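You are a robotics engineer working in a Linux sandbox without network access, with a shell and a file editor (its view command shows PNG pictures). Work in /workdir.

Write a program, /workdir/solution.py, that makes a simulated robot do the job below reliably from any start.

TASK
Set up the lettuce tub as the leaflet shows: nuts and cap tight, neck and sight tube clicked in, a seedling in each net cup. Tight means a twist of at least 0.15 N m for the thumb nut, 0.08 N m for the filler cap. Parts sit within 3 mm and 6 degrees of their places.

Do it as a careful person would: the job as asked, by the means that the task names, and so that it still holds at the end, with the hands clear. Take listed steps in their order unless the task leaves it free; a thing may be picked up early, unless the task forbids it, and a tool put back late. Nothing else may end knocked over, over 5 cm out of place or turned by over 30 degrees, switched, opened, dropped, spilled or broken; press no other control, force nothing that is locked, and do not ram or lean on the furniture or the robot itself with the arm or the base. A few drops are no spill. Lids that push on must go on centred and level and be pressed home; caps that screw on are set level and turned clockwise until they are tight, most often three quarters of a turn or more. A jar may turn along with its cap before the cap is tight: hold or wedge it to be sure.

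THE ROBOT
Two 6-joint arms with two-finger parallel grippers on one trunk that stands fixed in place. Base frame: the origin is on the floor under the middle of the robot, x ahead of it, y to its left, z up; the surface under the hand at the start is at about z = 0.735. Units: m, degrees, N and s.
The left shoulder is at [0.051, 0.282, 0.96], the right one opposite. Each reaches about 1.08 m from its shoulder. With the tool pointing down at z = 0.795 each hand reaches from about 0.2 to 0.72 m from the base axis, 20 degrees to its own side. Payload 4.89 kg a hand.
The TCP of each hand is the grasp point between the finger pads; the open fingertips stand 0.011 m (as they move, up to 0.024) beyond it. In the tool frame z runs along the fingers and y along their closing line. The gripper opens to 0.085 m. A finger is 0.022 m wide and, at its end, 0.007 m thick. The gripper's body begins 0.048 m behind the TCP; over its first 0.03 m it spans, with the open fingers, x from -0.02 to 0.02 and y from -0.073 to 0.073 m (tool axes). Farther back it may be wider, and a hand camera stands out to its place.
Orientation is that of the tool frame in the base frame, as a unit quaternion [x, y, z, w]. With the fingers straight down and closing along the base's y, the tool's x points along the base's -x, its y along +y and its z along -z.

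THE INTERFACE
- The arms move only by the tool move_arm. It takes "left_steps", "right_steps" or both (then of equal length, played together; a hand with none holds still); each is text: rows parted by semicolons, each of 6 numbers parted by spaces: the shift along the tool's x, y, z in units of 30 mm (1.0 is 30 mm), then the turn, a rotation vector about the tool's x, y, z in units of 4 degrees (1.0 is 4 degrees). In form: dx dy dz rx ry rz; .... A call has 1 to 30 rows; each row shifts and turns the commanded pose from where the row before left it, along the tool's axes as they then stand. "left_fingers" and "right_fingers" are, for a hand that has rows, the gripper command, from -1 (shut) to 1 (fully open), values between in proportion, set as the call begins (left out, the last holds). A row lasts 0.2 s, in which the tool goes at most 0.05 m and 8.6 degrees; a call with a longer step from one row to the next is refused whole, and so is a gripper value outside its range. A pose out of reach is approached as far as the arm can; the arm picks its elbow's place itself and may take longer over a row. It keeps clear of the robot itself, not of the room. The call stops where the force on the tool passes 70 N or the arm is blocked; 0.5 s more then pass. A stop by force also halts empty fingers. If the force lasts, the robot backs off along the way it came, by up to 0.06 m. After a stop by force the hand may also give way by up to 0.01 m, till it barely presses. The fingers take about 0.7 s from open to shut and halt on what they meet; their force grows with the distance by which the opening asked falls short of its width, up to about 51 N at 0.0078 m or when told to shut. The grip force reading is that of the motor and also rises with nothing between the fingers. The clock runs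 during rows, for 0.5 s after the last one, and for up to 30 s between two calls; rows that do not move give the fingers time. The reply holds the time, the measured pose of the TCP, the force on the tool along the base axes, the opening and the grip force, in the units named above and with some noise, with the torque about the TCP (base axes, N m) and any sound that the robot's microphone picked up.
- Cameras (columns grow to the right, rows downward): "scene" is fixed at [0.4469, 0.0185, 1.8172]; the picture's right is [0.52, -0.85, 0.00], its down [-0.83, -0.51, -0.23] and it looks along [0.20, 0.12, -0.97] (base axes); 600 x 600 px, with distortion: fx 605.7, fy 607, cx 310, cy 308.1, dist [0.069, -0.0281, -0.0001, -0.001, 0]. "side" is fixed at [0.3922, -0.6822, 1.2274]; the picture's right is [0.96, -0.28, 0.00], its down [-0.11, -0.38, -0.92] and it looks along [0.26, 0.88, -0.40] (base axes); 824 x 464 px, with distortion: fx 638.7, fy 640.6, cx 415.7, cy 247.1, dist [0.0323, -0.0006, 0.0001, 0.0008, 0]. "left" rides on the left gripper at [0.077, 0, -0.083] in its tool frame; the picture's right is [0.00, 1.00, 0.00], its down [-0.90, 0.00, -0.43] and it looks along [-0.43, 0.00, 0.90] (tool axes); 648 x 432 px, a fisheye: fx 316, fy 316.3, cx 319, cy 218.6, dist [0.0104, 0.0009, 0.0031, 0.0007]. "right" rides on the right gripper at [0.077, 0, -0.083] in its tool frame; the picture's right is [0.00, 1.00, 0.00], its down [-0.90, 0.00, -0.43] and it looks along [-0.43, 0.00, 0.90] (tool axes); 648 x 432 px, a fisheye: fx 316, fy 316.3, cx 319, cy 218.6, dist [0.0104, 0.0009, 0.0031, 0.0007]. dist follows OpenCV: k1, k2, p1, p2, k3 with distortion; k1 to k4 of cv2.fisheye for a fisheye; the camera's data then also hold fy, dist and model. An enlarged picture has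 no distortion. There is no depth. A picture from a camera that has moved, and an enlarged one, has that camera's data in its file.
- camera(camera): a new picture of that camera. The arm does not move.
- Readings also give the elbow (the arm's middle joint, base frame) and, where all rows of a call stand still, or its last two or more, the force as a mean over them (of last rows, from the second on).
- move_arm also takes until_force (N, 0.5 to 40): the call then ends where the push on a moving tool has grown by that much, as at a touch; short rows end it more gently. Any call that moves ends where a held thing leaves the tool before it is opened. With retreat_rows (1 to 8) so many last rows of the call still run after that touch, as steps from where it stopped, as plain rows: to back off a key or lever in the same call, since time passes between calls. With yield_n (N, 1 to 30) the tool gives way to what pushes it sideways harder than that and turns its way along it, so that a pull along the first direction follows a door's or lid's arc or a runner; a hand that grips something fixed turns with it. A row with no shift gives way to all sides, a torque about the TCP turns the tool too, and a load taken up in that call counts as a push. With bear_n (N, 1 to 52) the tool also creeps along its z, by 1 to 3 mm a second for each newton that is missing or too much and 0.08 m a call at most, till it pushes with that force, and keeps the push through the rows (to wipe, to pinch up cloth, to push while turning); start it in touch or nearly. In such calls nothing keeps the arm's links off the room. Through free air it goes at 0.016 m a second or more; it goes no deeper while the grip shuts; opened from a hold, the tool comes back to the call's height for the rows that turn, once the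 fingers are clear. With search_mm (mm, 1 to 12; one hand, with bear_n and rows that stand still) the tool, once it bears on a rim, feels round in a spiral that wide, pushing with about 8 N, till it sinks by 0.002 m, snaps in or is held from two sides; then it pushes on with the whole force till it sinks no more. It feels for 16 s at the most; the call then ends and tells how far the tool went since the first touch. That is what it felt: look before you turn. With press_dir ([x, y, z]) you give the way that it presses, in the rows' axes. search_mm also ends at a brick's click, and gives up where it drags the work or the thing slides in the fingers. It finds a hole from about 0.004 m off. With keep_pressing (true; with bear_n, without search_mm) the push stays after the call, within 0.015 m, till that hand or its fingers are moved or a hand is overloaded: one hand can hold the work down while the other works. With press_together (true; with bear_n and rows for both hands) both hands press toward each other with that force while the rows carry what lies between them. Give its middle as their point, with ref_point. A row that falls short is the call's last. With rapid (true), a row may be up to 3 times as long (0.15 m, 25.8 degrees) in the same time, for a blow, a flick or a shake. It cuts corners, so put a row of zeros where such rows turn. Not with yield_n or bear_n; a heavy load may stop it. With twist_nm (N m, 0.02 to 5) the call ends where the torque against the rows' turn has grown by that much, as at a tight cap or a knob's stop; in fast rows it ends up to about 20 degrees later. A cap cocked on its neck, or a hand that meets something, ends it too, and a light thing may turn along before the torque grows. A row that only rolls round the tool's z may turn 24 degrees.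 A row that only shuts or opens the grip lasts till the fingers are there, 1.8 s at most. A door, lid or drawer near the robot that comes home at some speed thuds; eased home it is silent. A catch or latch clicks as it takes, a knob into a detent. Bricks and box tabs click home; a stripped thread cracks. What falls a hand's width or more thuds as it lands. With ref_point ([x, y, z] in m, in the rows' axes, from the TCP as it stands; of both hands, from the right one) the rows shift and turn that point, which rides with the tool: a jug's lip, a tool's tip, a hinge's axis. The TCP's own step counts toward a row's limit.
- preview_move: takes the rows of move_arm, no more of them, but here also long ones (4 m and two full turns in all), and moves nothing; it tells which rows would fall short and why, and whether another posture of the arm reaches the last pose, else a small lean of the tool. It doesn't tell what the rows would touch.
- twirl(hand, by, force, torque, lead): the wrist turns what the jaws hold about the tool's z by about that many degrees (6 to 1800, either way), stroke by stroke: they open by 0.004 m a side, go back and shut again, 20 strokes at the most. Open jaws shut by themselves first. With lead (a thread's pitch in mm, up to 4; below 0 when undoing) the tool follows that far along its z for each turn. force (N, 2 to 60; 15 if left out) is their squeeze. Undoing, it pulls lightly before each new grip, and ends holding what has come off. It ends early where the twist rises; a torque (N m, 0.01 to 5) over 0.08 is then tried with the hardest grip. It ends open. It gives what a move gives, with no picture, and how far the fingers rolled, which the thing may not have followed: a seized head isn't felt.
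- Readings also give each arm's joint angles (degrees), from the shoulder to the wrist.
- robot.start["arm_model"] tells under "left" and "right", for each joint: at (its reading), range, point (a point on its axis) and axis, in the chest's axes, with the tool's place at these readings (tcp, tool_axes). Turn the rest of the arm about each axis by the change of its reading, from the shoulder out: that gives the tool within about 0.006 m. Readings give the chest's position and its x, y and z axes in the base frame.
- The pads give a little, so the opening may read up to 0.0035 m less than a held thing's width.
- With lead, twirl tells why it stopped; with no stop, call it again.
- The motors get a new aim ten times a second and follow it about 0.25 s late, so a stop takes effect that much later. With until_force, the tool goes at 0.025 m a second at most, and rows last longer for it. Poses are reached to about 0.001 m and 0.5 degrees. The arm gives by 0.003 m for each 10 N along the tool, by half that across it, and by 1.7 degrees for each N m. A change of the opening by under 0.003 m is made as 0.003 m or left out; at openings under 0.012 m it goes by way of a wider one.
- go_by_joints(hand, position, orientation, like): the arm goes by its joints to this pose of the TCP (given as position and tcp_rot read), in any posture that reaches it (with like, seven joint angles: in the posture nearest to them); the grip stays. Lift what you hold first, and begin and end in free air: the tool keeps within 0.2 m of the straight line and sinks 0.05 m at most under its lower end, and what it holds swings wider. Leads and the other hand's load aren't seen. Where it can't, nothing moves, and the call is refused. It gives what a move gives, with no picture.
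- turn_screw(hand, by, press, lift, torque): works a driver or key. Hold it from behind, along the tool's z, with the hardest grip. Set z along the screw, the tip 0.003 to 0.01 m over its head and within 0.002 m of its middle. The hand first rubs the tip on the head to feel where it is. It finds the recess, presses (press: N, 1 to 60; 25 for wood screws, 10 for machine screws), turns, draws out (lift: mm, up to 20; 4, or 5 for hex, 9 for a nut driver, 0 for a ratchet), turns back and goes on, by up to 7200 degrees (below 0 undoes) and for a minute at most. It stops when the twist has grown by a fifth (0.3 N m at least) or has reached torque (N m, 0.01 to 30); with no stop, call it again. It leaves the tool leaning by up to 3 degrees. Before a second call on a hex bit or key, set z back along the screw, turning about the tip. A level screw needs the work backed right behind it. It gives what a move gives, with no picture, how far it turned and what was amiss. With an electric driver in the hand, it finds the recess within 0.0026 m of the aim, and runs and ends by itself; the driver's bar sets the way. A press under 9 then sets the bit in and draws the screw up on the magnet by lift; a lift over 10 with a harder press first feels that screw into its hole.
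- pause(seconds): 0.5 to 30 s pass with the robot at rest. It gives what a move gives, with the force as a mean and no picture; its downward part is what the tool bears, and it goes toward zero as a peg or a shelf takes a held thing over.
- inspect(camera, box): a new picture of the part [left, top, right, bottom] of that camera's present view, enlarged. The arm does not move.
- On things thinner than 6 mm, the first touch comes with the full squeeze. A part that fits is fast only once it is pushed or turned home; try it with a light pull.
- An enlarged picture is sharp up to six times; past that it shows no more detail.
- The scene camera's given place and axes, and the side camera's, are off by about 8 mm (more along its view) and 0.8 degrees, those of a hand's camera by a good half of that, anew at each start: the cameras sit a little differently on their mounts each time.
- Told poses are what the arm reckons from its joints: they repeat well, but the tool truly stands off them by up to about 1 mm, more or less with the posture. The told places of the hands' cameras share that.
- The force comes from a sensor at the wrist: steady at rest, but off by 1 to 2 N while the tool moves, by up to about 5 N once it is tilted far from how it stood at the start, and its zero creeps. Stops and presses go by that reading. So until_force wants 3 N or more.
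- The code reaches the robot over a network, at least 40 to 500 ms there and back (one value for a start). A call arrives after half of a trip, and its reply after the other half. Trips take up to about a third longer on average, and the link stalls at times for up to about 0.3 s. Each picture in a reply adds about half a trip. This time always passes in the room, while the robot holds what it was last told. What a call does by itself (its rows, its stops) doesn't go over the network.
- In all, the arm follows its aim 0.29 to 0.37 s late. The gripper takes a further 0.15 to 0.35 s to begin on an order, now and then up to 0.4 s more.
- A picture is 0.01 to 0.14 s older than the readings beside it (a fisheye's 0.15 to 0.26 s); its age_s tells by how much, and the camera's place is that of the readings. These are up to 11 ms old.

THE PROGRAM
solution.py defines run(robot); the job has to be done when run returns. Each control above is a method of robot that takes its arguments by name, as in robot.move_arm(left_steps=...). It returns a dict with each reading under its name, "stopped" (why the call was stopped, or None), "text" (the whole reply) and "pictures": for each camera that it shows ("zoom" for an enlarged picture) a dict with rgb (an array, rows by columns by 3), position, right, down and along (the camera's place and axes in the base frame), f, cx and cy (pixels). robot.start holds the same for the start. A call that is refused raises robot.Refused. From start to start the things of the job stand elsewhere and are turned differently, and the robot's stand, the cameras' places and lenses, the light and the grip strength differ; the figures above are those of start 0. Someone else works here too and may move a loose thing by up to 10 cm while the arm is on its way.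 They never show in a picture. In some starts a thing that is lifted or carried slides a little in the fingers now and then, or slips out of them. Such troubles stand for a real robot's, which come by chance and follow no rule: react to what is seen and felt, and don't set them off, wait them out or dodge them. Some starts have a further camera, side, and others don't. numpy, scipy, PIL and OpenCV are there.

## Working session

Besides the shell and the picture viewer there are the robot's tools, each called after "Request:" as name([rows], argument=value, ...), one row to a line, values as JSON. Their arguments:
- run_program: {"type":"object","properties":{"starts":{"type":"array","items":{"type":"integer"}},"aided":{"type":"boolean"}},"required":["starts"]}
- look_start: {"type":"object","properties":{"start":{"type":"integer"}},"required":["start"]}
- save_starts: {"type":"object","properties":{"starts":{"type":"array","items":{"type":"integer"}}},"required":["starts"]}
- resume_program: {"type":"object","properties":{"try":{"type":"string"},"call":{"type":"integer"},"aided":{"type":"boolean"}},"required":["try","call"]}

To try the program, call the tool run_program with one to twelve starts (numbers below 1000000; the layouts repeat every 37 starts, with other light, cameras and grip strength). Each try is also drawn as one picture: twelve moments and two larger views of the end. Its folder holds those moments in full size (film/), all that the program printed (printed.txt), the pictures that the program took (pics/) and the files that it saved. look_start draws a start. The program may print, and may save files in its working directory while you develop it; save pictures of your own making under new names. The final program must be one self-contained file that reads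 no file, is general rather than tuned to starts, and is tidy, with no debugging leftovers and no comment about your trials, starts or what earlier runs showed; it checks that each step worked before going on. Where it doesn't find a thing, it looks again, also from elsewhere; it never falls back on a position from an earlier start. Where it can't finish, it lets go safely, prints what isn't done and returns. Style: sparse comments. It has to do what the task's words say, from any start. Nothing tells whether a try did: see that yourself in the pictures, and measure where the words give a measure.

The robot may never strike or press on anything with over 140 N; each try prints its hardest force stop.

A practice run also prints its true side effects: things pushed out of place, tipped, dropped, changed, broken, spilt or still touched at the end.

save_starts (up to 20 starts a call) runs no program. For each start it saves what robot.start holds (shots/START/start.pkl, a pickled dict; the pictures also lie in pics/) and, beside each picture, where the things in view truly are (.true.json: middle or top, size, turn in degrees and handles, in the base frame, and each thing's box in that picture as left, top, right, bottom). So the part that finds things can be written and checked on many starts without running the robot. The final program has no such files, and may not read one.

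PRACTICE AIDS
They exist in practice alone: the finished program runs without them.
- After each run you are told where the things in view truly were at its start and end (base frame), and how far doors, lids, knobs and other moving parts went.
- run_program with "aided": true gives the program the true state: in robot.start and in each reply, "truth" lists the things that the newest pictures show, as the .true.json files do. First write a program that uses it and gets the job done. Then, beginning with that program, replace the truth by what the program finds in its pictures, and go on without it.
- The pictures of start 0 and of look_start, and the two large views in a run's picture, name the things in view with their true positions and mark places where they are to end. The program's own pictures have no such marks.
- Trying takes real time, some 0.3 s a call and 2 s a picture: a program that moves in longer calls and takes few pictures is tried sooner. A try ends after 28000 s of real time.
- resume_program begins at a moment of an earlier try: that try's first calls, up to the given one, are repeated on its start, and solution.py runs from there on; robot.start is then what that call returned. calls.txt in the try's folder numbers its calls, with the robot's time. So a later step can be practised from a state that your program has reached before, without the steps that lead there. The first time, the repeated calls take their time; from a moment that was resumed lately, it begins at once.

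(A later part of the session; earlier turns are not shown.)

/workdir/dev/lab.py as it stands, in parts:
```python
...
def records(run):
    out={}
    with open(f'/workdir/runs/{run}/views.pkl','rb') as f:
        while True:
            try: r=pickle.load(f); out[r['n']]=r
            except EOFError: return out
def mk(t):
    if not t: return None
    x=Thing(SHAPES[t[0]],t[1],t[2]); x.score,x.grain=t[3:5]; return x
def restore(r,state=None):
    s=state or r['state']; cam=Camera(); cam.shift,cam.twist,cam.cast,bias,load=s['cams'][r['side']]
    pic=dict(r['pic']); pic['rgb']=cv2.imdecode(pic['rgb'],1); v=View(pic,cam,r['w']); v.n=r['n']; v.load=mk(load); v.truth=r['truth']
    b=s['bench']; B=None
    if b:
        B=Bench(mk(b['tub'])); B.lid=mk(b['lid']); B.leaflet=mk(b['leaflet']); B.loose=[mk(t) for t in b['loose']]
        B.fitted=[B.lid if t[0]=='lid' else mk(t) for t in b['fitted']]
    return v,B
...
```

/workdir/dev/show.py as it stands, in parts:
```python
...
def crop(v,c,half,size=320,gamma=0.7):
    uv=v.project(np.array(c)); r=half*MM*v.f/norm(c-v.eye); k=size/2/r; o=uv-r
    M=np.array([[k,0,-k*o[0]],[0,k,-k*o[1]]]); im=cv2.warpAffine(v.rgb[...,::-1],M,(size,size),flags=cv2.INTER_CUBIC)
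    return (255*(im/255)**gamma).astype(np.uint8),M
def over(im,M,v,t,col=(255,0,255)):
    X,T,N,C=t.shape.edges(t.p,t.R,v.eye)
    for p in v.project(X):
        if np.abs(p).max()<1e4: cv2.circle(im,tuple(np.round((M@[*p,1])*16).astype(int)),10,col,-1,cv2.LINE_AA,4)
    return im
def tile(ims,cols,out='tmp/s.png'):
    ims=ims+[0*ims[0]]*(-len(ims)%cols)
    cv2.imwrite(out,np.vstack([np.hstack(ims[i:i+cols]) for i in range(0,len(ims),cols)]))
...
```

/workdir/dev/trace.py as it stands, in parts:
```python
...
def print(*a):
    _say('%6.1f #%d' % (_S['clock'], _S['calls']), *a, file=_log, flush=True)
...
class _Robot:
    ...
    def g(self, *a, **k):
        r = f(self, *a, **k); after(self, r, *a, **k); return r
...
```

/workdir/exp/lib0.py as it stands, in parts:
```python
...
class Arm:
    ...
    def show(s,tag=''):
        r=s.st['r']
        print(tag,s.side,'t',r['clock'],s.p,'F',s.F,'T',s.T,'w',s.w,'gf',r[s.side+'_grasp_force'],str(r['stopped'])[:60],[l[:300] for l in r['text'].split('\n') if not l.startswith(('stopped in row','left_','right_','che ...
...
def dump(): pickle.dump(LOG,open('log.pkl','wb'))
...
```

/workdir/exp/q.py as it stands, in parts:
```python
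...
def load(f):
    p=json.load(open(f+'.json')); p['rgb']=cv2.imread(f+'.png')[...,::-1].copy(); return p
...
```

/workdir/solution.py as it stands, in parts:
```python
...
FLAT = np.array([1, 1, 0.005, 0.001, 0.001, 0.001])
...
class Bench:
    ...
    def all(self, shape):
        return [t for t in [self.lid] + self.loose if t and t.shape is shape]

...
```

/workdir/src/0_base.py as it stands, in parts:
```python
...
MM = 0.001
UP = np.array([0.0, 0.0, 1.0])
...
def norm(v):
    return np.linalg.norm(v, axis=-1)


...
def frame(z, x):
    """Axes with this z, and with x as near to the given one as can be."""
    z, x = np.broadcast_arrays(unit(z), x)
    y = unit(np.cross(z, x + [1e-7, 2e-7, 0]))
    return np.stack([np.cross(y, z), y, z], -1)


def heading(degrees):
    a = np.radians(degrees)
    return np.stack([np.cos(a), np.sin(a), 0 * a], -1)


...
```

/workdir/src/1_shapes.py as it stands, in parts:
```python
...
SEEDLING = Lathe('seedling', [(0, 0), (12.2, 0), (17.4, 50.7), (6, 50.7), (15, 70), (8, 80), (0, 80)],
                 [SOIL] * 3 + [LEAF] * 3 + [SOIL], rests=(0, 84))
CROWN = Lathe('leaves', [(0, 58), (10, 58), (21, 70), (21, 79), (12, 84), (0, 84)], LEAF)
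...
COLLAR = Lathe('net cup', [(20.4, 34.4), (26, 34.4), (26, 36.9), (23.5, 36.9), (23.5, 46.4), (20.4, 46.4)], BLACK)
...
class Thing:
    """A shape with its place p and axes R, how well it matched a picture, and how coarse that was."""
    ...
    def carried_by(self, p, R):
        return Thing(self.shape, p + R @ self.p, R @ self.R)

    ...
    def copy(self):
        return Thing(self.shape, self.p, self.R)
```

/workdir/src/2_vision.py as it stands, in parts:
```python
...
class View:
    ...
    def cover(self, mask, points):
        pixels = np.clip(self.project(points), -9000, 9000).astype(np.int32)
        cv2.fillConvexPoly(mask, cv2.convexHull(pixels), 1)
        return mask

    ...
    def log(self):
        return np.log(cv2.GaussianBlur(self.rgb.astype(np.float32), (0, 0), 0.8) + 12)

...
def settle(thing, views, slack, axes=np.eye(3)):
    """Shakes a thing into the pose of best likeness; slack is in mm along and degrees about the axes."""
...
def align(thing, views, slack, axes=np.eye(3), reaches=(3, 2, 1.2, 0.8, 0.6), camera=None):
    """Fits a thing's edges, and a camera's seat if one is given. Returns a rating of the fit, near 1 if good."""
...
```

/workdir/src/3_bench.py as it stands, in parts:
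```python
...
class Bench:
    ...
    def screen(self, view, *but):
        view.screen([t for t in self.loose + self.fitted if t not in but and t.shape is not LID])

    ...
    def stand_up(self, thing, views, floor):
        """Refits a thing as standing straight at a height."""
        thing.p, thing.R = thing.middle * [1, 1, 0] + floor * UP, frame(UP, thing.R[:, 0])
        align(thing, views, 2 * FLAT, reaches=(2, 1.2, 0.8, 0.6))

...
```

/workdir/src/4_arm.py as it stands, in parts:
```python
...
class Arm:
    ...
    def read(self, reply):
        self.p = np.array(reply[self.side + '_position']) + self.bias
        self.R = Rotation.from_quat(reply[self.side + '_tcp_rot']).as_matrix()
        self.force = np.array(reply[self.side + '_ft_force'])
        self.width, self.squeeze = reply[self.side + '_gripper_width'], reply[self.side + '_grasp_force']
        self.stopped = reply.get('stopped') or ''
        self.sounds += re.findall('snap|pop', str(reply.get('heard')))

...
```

```bash
cd /workdir; cat > dev/t_seed.py <<'E'
exec(open('dev/show.py').read().split("if __name__")[0])
if not __import__('os').path.exists('tmp/seeds.pkl'):
    L=[]
    for run in ['018_start4']+['019_start%d'%s for s in (0,1,6,7,8,9,11)]:
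        R=records(run); ns=sorted(R); log=open(f'runs/{run}/log.txt').read().split('\n')
        for n in ns[:-1]:
            a,b=R[n]['state']['bench'],R[n+1]['state']['bench']
            if a and b and len(b['fitted'])>len(a['fitted']) and b['fitted'][-1][0]=='seedling':
                i=[k for k,l in enumerate(log) if ' view %d bias'%n in l][0]; l=[l for l in log[i-4:i] if 'fingers' in l][-1]
                at=np.array(re.search(r'\} \[([^\]]*)\]',l)[1].split(),float)
                L.append(dict(run=run,rs=[R[k] for k in range(n-4,n+1)],goal=b['fitted'][-1],at=at))
    pickle.dump(L,open('tmp/seeds.pkl','wb'))
L=pickle.load(open('tmp/seeds.pkl','rb')); rows=[]; ims=[]
for c in L:
    (e1,_),(e2,_),(cf,B0),(v,B),(post,_)=[restore(r) for r in c['rs']]; g=mk(c['goal']); Rt=frame(-UP,v.tool_R[:,0])
    near=lambda T,name,p: min([t for t in T if t['name']==name],key=lambda t:norm((t['centre']-p)[:2]))
    ts,tc=near(post.truth,'lettuce seedling',g.p),near(post.truth,'net cup',g.p)
    final=(ts['centre']-1.2*MM*heading(ts['yaw'])-tc['centre'])@Rt/MM
    h=v.load.carried_by(v.tool_p,v.tool_R); end=h.p+B.tub.at(*c['at'])-v.tool_p
    t=h.copy(); v.screen([]); align(t,[v],np.array([2,.5,.3,.1,.5,.1]),v.tool_R,reaches=(3,2,1.2,.8)); a=(t.p-h.p)@Rt/MM
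    cup=Thing(COLLAR,g.p-7.4*MM*UP,g.R); v.screen([u for u in B.fitted if u.shape is SEEDLING]); v.cover(v.hidden,h.hull); v.cover(v.hidden,Thing(CROWN,h.p,h.R).hull); align(cup,[v],2*FLAT); b=(end-cup.p)@Rt/MM
    s=Thing(SEEDLING,cf.tool_p*0+h.p,h.R); s0=min(B0.all(SEEDLING),key=lambda t:norm(t.middle-c['rs'][2]['centre'])); took=min(restore(c['rs'][2],None)[1].all(SEEDLING),key=lambda t:norm(t.p-s0.p))
    T0=near(cf.truth,'lettuce seedling',s0.p); p0=T0['centre']-1.2*MM*heading(T0['yaw']); R0=frame(-UP,cf.tool_R[:,0])
    st=(p0-s0.p)@R0/MM; q=s0.copy(); B0.screen(cf,s0); settle(q,[cf],1.5*FLAT); B0.stand_up(q,[cf],s0.p[2]); co=(p0-q.p)@R0/MM
    rows.append(np.r_[final[:2],a[:2],b[:2],((end-g.p)@Rt/MM)[:2],st[:2],co[:2]])
    if len(rows)%4==0: im,M=crop(v,(h.p+g.at(0,0,39))/2,50,256,.8); ims.append(over(over(im,M,v,t),M,v,cup,(0,255,255)))
rows=np.array(rows); tile(ims[:10],5)
print('cols: final, inhand, end-collar, end-goal, truth-study, truth-confirm'); print('mean',rows.mean(0)); print('std ',rows.std(0))
for k in (0,1):
    f=rows[:,k]; print('corr',[round(np.corrcoef(f,rows[:,j+k])[0,1],2) for j in (2,4,6,8,10)],'resid',(f-rows[:,2+k]-rows[:,4+k]).mean().round(2),(f-rows[:,2+k]-rows[:,4+k]).std().round(2),'only collar',(f-rows[:,4+k]).std().round(2))
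E
python dev/t_seed.py
```

```text
cols: final, inhand, end-collar, end-goal, truth-study, truth-confirm
mean [ 0.53 -0.19 -0.36  0.05  0.23  0.    0.16  0.08  0.14 -0.04  0.94 -0.1 ]
std  [1.04 0.75 0.66 0.29 0.93 0.65 1.12 1.04 0.69 0.72 0.71 0.72]
corr [np.float64(0.11), np.float64(0.66), np.float64(0.19), np.float64(-0.11), np.float64(-0.28)] resid 0.65 0.86 only collar 0.82
corr [np.float64(0.46), np.float64(0.49), np.float64(0.2), np.float64(0.1), np.float64(0.13)] resid -0.24 0.61 only collar 0.71
```

```bash
cd /workdir && wc -l src/*.py && cat src/0_base.py src/1_shapes.py
```

```text
   67 src/0_base.py
  274 src/1_shapes.py
  225 src/2_vision.py
  237 src/3_bench.py
  136 src/4_arm.py
  101 src/5_plan.py
  317 src/6_hands.py
  118 src/7_job.py
 1475 total
"""Sets up the lettuce tub in the leaflet's order, with the two hand cameras as the only eyes."""
import re
from copy import copy
from functools import lru_cache
from itertools import product

import cv2
import numpy as np
from scipy.ndimage import gaussian_filter1d
from scipy.spatial.transform import Rotation

MM = 0.001
UP = np.array([0.0, 0.0, 1.0])
RNG = np.random.default_rng(0)


class Trouble(Exception):
    """A step did not work."""


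# ---------------------------------------------------------------- geometry

def norm(v):
    return np.linalg.norm(v, axis=-1)


def unit(v):
    return v / np.maximum(norm(v), 1e-12)[..., None]


def dot(a, b):
    return np.sum(a * b, axis=-1)


def turn(vector):
    """Rotation matrices of rotation vectors in degrees."""
    return Rotation.from_rotvec(vector, degrees=True).as_matrix()


def turn_of(matrix):
    return Rotation.from_matrix(matrix).as_rotvec(degrees=True)


def angle(a, b):
    return np.degrees(np.arctan2(norm(np.cross(a, b)), dot(a, b)))


def frame(z, x):
    """Axes with this z, and with x as near to the given one as can be."""
    z, x = np.broadcast_arrays(unit(z), x)
    y = unit(np.cross(z, x + [1e-7, 2e-7, 0]))
    return np.stack([np.cross(y, z), y, z], -1)


def heading(degrees):
    a = np.radians(degrees)
    return np.stack([np.cos(a), np.sin(a), 0 * a], -1)


def leaning(tilt, azimuth):
    t = np.radians(tilt)
    return np.sin(t)[..., None] * heading(azimuth) + np.cos(t)[..., None] * UP


def placed(points, p, R):
    """Points given in a frame, or in each of many frames, in the base frame."""
    return points @ np.swapaxes(R, -1, -2) + p[..., None, :]


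# ---------------------------------------------------------------- shapes

# In the plane of log(red / green) and log(blue / green) each colour is a wedge: its direction, its half
# width at grey, how fast it widens, and its range, which is longer in shade. Then its log(lightness).
COLOURS = {
    'black': (125, 0.07, 0, (-0.12, 0.03), (-9, -0.22)),
    'dark': (200, 9, 0, (-9, 9), (-9, -0.8)),
    'soil': (-43, 0.05, 0.08, (0.08, 0.145), (-9, -0.3)),
    'leaf': (246, 0.0, 0.3, (0.25, 9), (-9, 9)),
    'green': (208, 0.0, 0.33, (0.25, 9), (-9, 9)),
    'yellow': (272, 0.0, 0.33, (0.2, 9), (-1.3, 9)),
    'orange': (-44, 0.0, 0.35, (0.39, 9), (-1.6, 9)),
    'white': (125, 0.095, 0, (-0.11, 0.15), (-0.55, 9)),
    'blue': (133, 0.05, 0.2, (0.2, 9), (-9, 9)),
}
TABLE_HUE = (-0.157, 0, -0.05)
BLACK, DARK, SOIL, LEAF, GREEN, YELLOW, ORANGE, WHITE, BLUE, PIT = range(len(COLOURS) + 1)


def spread(weights, n):
    """n indices, spread in proportion to the weights."""
    total = np.cumsum(weights)
    return np.searchsorted(total, (np.arange(n) + 0.5) / n * total[-1])


class Lathe:
    """A solid of revolution about its z, given by its section: radius and height in mm."""

    def __init__(self, name, section, colours, rests=(), slotted=()):
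        self.name, self.rests, self.slotted = name, rests, slotted
        self.section = np.array(section) * MM
        self.colours = np.resize(colours, len(section))
        self.palette = np.setdiff1d(self.colours, (DARK, PIT))
        self.radius, self.height = self.section.max(0)
        self.middle = UP * self.height / 2
        solid = np.zeros((1100, 300), np.uint8)
        cv2.fillPoly(solid, [np.round(self.section * 1e4 + [0, 20]).astype(np.int32)], 1)
        self.solid = solid > 0
        self.core = cv2.erode(solid, np.ones((3, 3), np.uint8)) > 0
        self.hull = np.array([r * heading(a) + h * UP for r, h in self.section for a in np.arange(0.0, 360, 24)])
        around = np.pad(solid[::5, ::5], ((156, 160), (0, 160)))
        self.distances = cv2.distanceTransform(1 - around, cv2.DIST_L2, 0) / 2 - 0.25

    def distance(self, local):
        """How far points are from the solid, in mm and up to about 80."""
        rows, columns = self.distances.shape
        return self.distances[np.clip(2 * local[..., 2] + 160.5, 0, rows - 1).astype(int),
                              np.clip(2 * norm(local[..., :2]) + 0.5, 0, columns - 1).astype(int)]

    def sole(self, tilt):
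        """Height of the middle over a level top that it rests on."""
        t = np.radians(np.asarray(tilt))[..., None]
        r, h = self.section.T
        return np.max(r * np.sin(t) + (self.height / 2 - h) * np.cos(t), -1)

    def surface(self, face, along, around):
        """Points, outward normals, and tangents round and along the axis."""
        start = self.section[face]
        dr, dh = (np.roll(self.section, -1, 0) - self.section)[face].T
        out = heading(around)
        points = (start[:, 0] + along * dr)[:, None] * out + (start[:, 1] + along * dh)[:, None] * UP
        normal = unit(dh[:, None] * out - dr[:, None] * UP)
        return points, normal, np.cross(UP, out), unit(dr[:, None] * out + dh[:, None] * UP)

    def crosses(self, solid, points, rays, steps):
        trail = points[:, None] + rays[:, None] * steps[:, None]
        r = np.clip(norm(trail[..., :2]) * 1e4 + 0.5, 0, 299).astype(int)
        h = np.clip(trail[..., 2] * 1e4 + 20.5, 0, 1099).astype(int)
        return solid[h, r].any(1)

    @lru_cache(None)
    def look(self, tilt):
        """Edges, and spots within and round the outline, seen from this tilt towards x."""
        eye = self.middle + 0.2 * leaning(tilt, 0.0)
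        steps = np.geomspace(0.4 * MM, self.height + self.radius, 50)
        edges, faces = [], []
        for i, ((r, h), (r2, h2)) in enumerate(zip(self.section, np.roll(self.section, -1, 0))):
            n = int(r * 3000)
            edges += [(i, 0, 360 * k / n, 0) for k in range(n)]
            n = int(np.hypot(r2 - r, h2 - h) / (2 * MM)) + 1
            faces += [(i, (k + 0.5) / n, a + 7 * k, np.hypot(r2 - r, h2 - h) * (r + r2) / n)
                      for k in range(n) for a in range(0, 360, 15)]
            cosine = (r + (r2 - r) / (h2 - h) * (eye[2] - h)) / max(eye[0], 1e-9) if h2 > h + MM else 2
            if abs(cosine) < 1:
                edges += [(i, (k + 0.5) / n, s * np.degrees(np.arccos(cosine)), 1) for k in range(n) for s in (-1, 1)]
        face, along, around, limb = np.array(edges).T
        points, _, ring, line = self.surface(face.astype(int), along, around)
        tangent = np.where(limb[:, None] > 0, line, ring)
        rays = unit(eye - points)
        side = unit(np.cross(tangent, rays))
        filled = [self.crosses(self.solid, points + s * 0.6 * MM * side, rays, np.r_[-steps, steps]) for s in (-1, 1)]
        outward = side * (1.0 * filled[0] - filled[1])[:, None]
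        colour = np.where(self.colours == DARK, self.colours[0], self.colours)
        colour = np.where(np.roll(colour, 1) == PIT, PIT, colour)[face.astype(int)]
        outward[colour == PIT] = heading(around[colour == PIT])
        seen = ~self.crosses(self.core, points, rays, steps) & (norm(np.cross(tangent, rays)) > 0.25)
        seen &= colour != LEAF
        outward[dot(outward, (points - self.middle) * [1, 1, 0.01]) < -0.1 * MM] = 0
        rim = spread(seen * norm(outward) * norm(np.cross(tangent, rays)) + 1e-9, 36)
        outer = points[rim] + outward[rim] * np.resize([1.5 * MM, 3 * MM], (36, 1)), colour[rim]
        edges = [v[seen] for v in (points, tangent, outward, colour)]

        face, along, around, area = np.array(faces).T
        points, normal, _, _ = self.surface(face.astype(int), along, around)
        rays = unit(eye - points)
        shown = area * (np.maximum(dot(normal, rays), 0) * ~self.crosses(self.core, points, rays, steps) + 1e-6)
        shown[np.isin(face, self.slotted)] /= 8
        colour = self.colours[face.astype(int)]
        inner = spread(shown / np.sqrt(np.bincount(colour, shown)[colour]), 48)
        return edges, (np.r_[points[inner], outer[0]], np.r_[colour[inner], outer[1]])

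    def facing(self, p, R, eye):
        sight = eye - p - R[..., 2] * self.height / 2
        return 4 * np.round(angle(sight, R[..., 2]) / 4).astype(int), frame(R[..., 2], sight)

    def edges(self, p, R, eye):
        """Points, tangents, outward directions (zero within the outline) and colours."""
        tilt, axes = self.facing(p, R, eye)
        points, tangent, outward, colour = self.look(int(tilt))[0]
        return placed(points, p, axes), tangent @ axes.T, outward @ axes.T, colour

    def spots(self, p, R, eye):
        """For many poses: 48 points that show the given colours, then 36 that do not."""
        tilt, axes = self.facing(p, R, eye)
        tilts, index = np.unique(tilt, return_inverse=True)
        points, colour = map(np.array, zip(*[self.look(int(t))[1] for t in tilts]))
        return placed(points[index], p, axes), colour[index]


def outline(half_x, half_y):
    """Points and outward normals round a rectangle given in mm."""
    points, normals = [], []
    for side, (depth, half) in enumerate([(half_x, half_y), (half_y, half_x)] * 2):
        out, along = heading(90.0 * side), heading(90.0 * side + 90)
        for t in np.linspace(9 - half, half - 9, int(half / 3)):
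            points.append(depth * out + t * along)
            normals.append(out)
    return np.array(points) * MM, np.array(normals)


def circle(x, y, radius):
    """Points and inward normals round a hole given in mm."""
    out = heading(np.linspace(0, 360, int(14 + radius), endpoint=False))
    return ([x, y, 0] + radius * out) * MM, -out


def box_distance(local, box):
    """How far points are from a box given by its ranges of x, y and z."""
    beyond = np.maximum(np.array(box[::2]) - local, local - np.array(box[1::2]))
    return norm(np.maximum(beyond, 0)) + np.minimum(beyond.max(-1), 0)


class Plate:
    """A box with its top at its own z = 0, given in mm by half its length and width and by its depth."""

    def __init__(self, name, colour, size, holes=(), lathes=(), boxes=()):
        x, y, depth = size
        self.name, self.colour, self.lathes = name, colour, lathes
        self.middle, self.radius = np.zeros(3), np.hypot(x, y) * MM
        self.boxes = boxes or [(-x, x, -y, y, -depth, 0)]
        self.hull = np.array(list(product(np.linspace(-x, x, 9), np.linspace(-y, y, 13), (0, -depth)))) * MM
        rim, outward = outline(x, y)
        self.rim, self.outward = map(np.concatenate, zip((rim, outward), *[circle(*hole) for hole in holes]))
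        inner = np.array(list(product(np.linspace(5 - x, x - 5, 7), np.linspace(5 - y, y - 5, 9), [0])))
        for *at, radius in holes:
            inner = inner[norm(inner[:, :2] - at) > radius + 3]
        gaps = np.array([(*at, 0) for *at, radius in holes if radius > 5] * 2).reshape(-1, 3)
        outer = (rim + 5 * MM * outward)[spread(np.ones(len(rim)), 36 - len(gaps))]
        self.marks = np.r_[inner[spread(np.ones(len(inner)), 48)] * MM, gaps * MM, outer]

    def distance(self, local):
        return np.min([box_distance(local, box) for box in self.boxes], 0)

    def edges(self, p, R, eye):
        sight = (eye - p) @ R
        clean = dot(sight - self.rim, self.outward) < 0
        out = self.outward[clean] @ R.T
        found = [(placed(self.rim[clean], p, R), np.cross(R[:, 2], out), out, np.full(len(out), self.colour))]
        for lathe, place in self.lathes:
            points, tangent, outward, colour = lathe.edges(p + R @ place * MM, R, eye)
            seen = (points - p) @ R[:, 2] > -15 * MM
            found.append([v[seen] for v in (points, tangent, 0 * outward, colour)])
        return [np.concatenate(v) for v in zip(*found)]

    def spots(self, p, R, eye):
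        return placed(self.marks, p, R), np.full((len(p), len(self.marks)), self.colour)


STUDS = [(0, 128), (0, -128)]
RING_AT, NECK_AT = (-52, -100), (52, -100)
CUPS_AT = list(product((46, -46), (88, 26, -36)))

STUD = Lathe('stud', [(0, 0), (8.6, 0), (8.6, 30), (3.1, 30), (3.1, 45.8), (2.1, 46.8), (0, 46.8)], BLUE)
TUB = Plate('tub', BLUE, (85.05, 139.8, 71), lathes=[(STUD, (*at, -29)) for at in STUDS],
            boxes=[(-85, -80, -140, 140, -71, 1), (80, 85, -140, 140, -71, 1), (-85, 85, -140, -135, -71, 1),
                   (-85, 85, 135, 140, -71, 1), (-9, 9, 119, 137, -71, 1), (-9, 9, -137, -119, -71, 1),
                   (-3, 3, 125, 131, 0, 18), (-3, 3, -131, -125, 0, 18), (-85, 85, -140, 140, -71, -67.5)])
LID = Plate('lid', WHITE, (87, 142, 4),
            holes=[(*at, 3.5) for at in STUDS] + [(*at, 21) for at in CUPS_AT] + [(*NECK_AT, 12.1), (*RING_AT, 7.4)],
            boxes=[(-87, 87, -142, 142, -4, 0), (-6, 6, -31, 31, 0, 24)])
LEAFLET = Plate('leaflet', WHITE, (148.5, 210, 1), boxes=[(-154, 158, -218, 218, -130, 5)])

FLOAT = Lathe('float', [(0, 0), (15, 0), (15, 26.3), (12.1, 29.4), (2.5, 29.4), (2.5, 94.5), (0, 97)], ORANGE,
              rests=(0, 95))
NUT = Lathe('thumb nut', [(0, 0), (3.2, 0), (8, 0), (8, 3), (12.6, 3), (12.6, 15), (3.2, 15), (0, 15)],
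            [PIT] + [BLACK] * 5 + [PIT] * 2, rests=(0, 20, 45, 90, 135, 180))
TUBE = Lathe('sight tube', [(5, 0), (7.2, 0), (7.2, 5.9), (11.6, 5.9), (11.6, 11.1), (9, 11.1), (9, 30.8), (9, 50.9),
                            (9, 63), (8, 64), (0, 64), (0, 58), (5, 58)], WHITE, rests=(0, 93))
NECK = Lathe('filler neck', [(9.85, 0), (11.9, 0), (11.9, 7.5), (18.1, 7.5), (18.1, 10.4), (12.85, 10.4), (12.85, 25),
                             (9.85, 25)], [GREEN] * 7 + [DARK], rests=(0, 25, 50, 110, 180))
CAP = Lathe('filler cap', [(13.3, 0), (17.4, 0), (17.4, 14.2), (16.6, 15.3), (0, 15.3), (0, 13.3), (13.3, 13.3)],
            YELLOW, rests=(0, 22, 90, 180))
CUP = Lathe('net cup', [(0, 0), (14.6, 0), (21.3, 34.4), (26, 34.4), (26, 36.9), (23.5, 36.9), (23.5, 46.4),
                        (20.4, 46.4), (19.2, 33), (13, 3), (0, 3)], BLACK, rests=(0, 20, 72, 180), slotted=(1, 8))
SEEDLING = Lathe('seedling', [(0, 0), (12.2, 0), (17.4, 50.7), (6, 50.7), (15, 70), (8, 80), (0, 80)],
                 [SOIL] * 3 + [LEAF] * 3 + [SOIL], rests=(0, 84))
CROWN = Lathe('leaves', [(0, 58), (10, 58), (21, 70), (21, 79), (12, 84), (0, 84)], LEAF)

# what shows of a cup in the lid, and of a seedling in a cup
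COLLAR = Lathe('net cup', [(20.4, 34.4), (26, 34.4), (26, 36.9), (23.5, 36.9), (23.5, 46.4), (20.4, 46.4)], BLACK)
SPROUT = Lathe('seedling', [(0, 45), (16.8, 45), (17.4, 50.7), (6, 50.7), (15, 70), (8, 80), (0, 80)],
               SEEDLING.colours)


class Thing:
    """A shape with its place p and axes R, how well it matched a picture, and how coarse that was."""

    def __init__(self, shape, p, R):
        self.shape, self.p, self.R = shape, p, R
        self.score, self.grain = 0.0, np.inf

    @property
    def axis(self):
        return self.R[:, 2]

    @property
    def tilt(self):
        return angle(self.axis, UP)

    @property
    def middle(self):
        return self.p + self.R @ self.shape.middle

    @property
    def hull(self):
        return placed(self.shape.hull, self.p, self.R)

    def at(self, x, y, z):
        return self.p + self.R @ [x, y, z] * MM

    def local(self, points):
        return (points - self.p) @ self.R / MM

    def distance(self, points):
        return self.shape.distance(self.local(points))

    def seen_from(self, p, R):
        return Thing(self.shape, (self.p - p) @ R, R.T @ self.R)

    def carried_by(self, p, R):
        return Thing(self.shape, p + R @ self.p, R @ self.R)

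    def overlaps(self, other):
        return norm(self.middle - other.middle) < 0.7 * (self.shape.radius + other.shape.radius)

    def meets(self, other):
        """Whether the two cannot both be where they are thought to be."""
        core = self.p + np.linspace(0.2, 0.8, 7)[:, None] * self.shape.height * self.axis
        return other.distance(core).min() < 4

    def copy(self):
        return Thing(self.shape, self.p, self.R)
```

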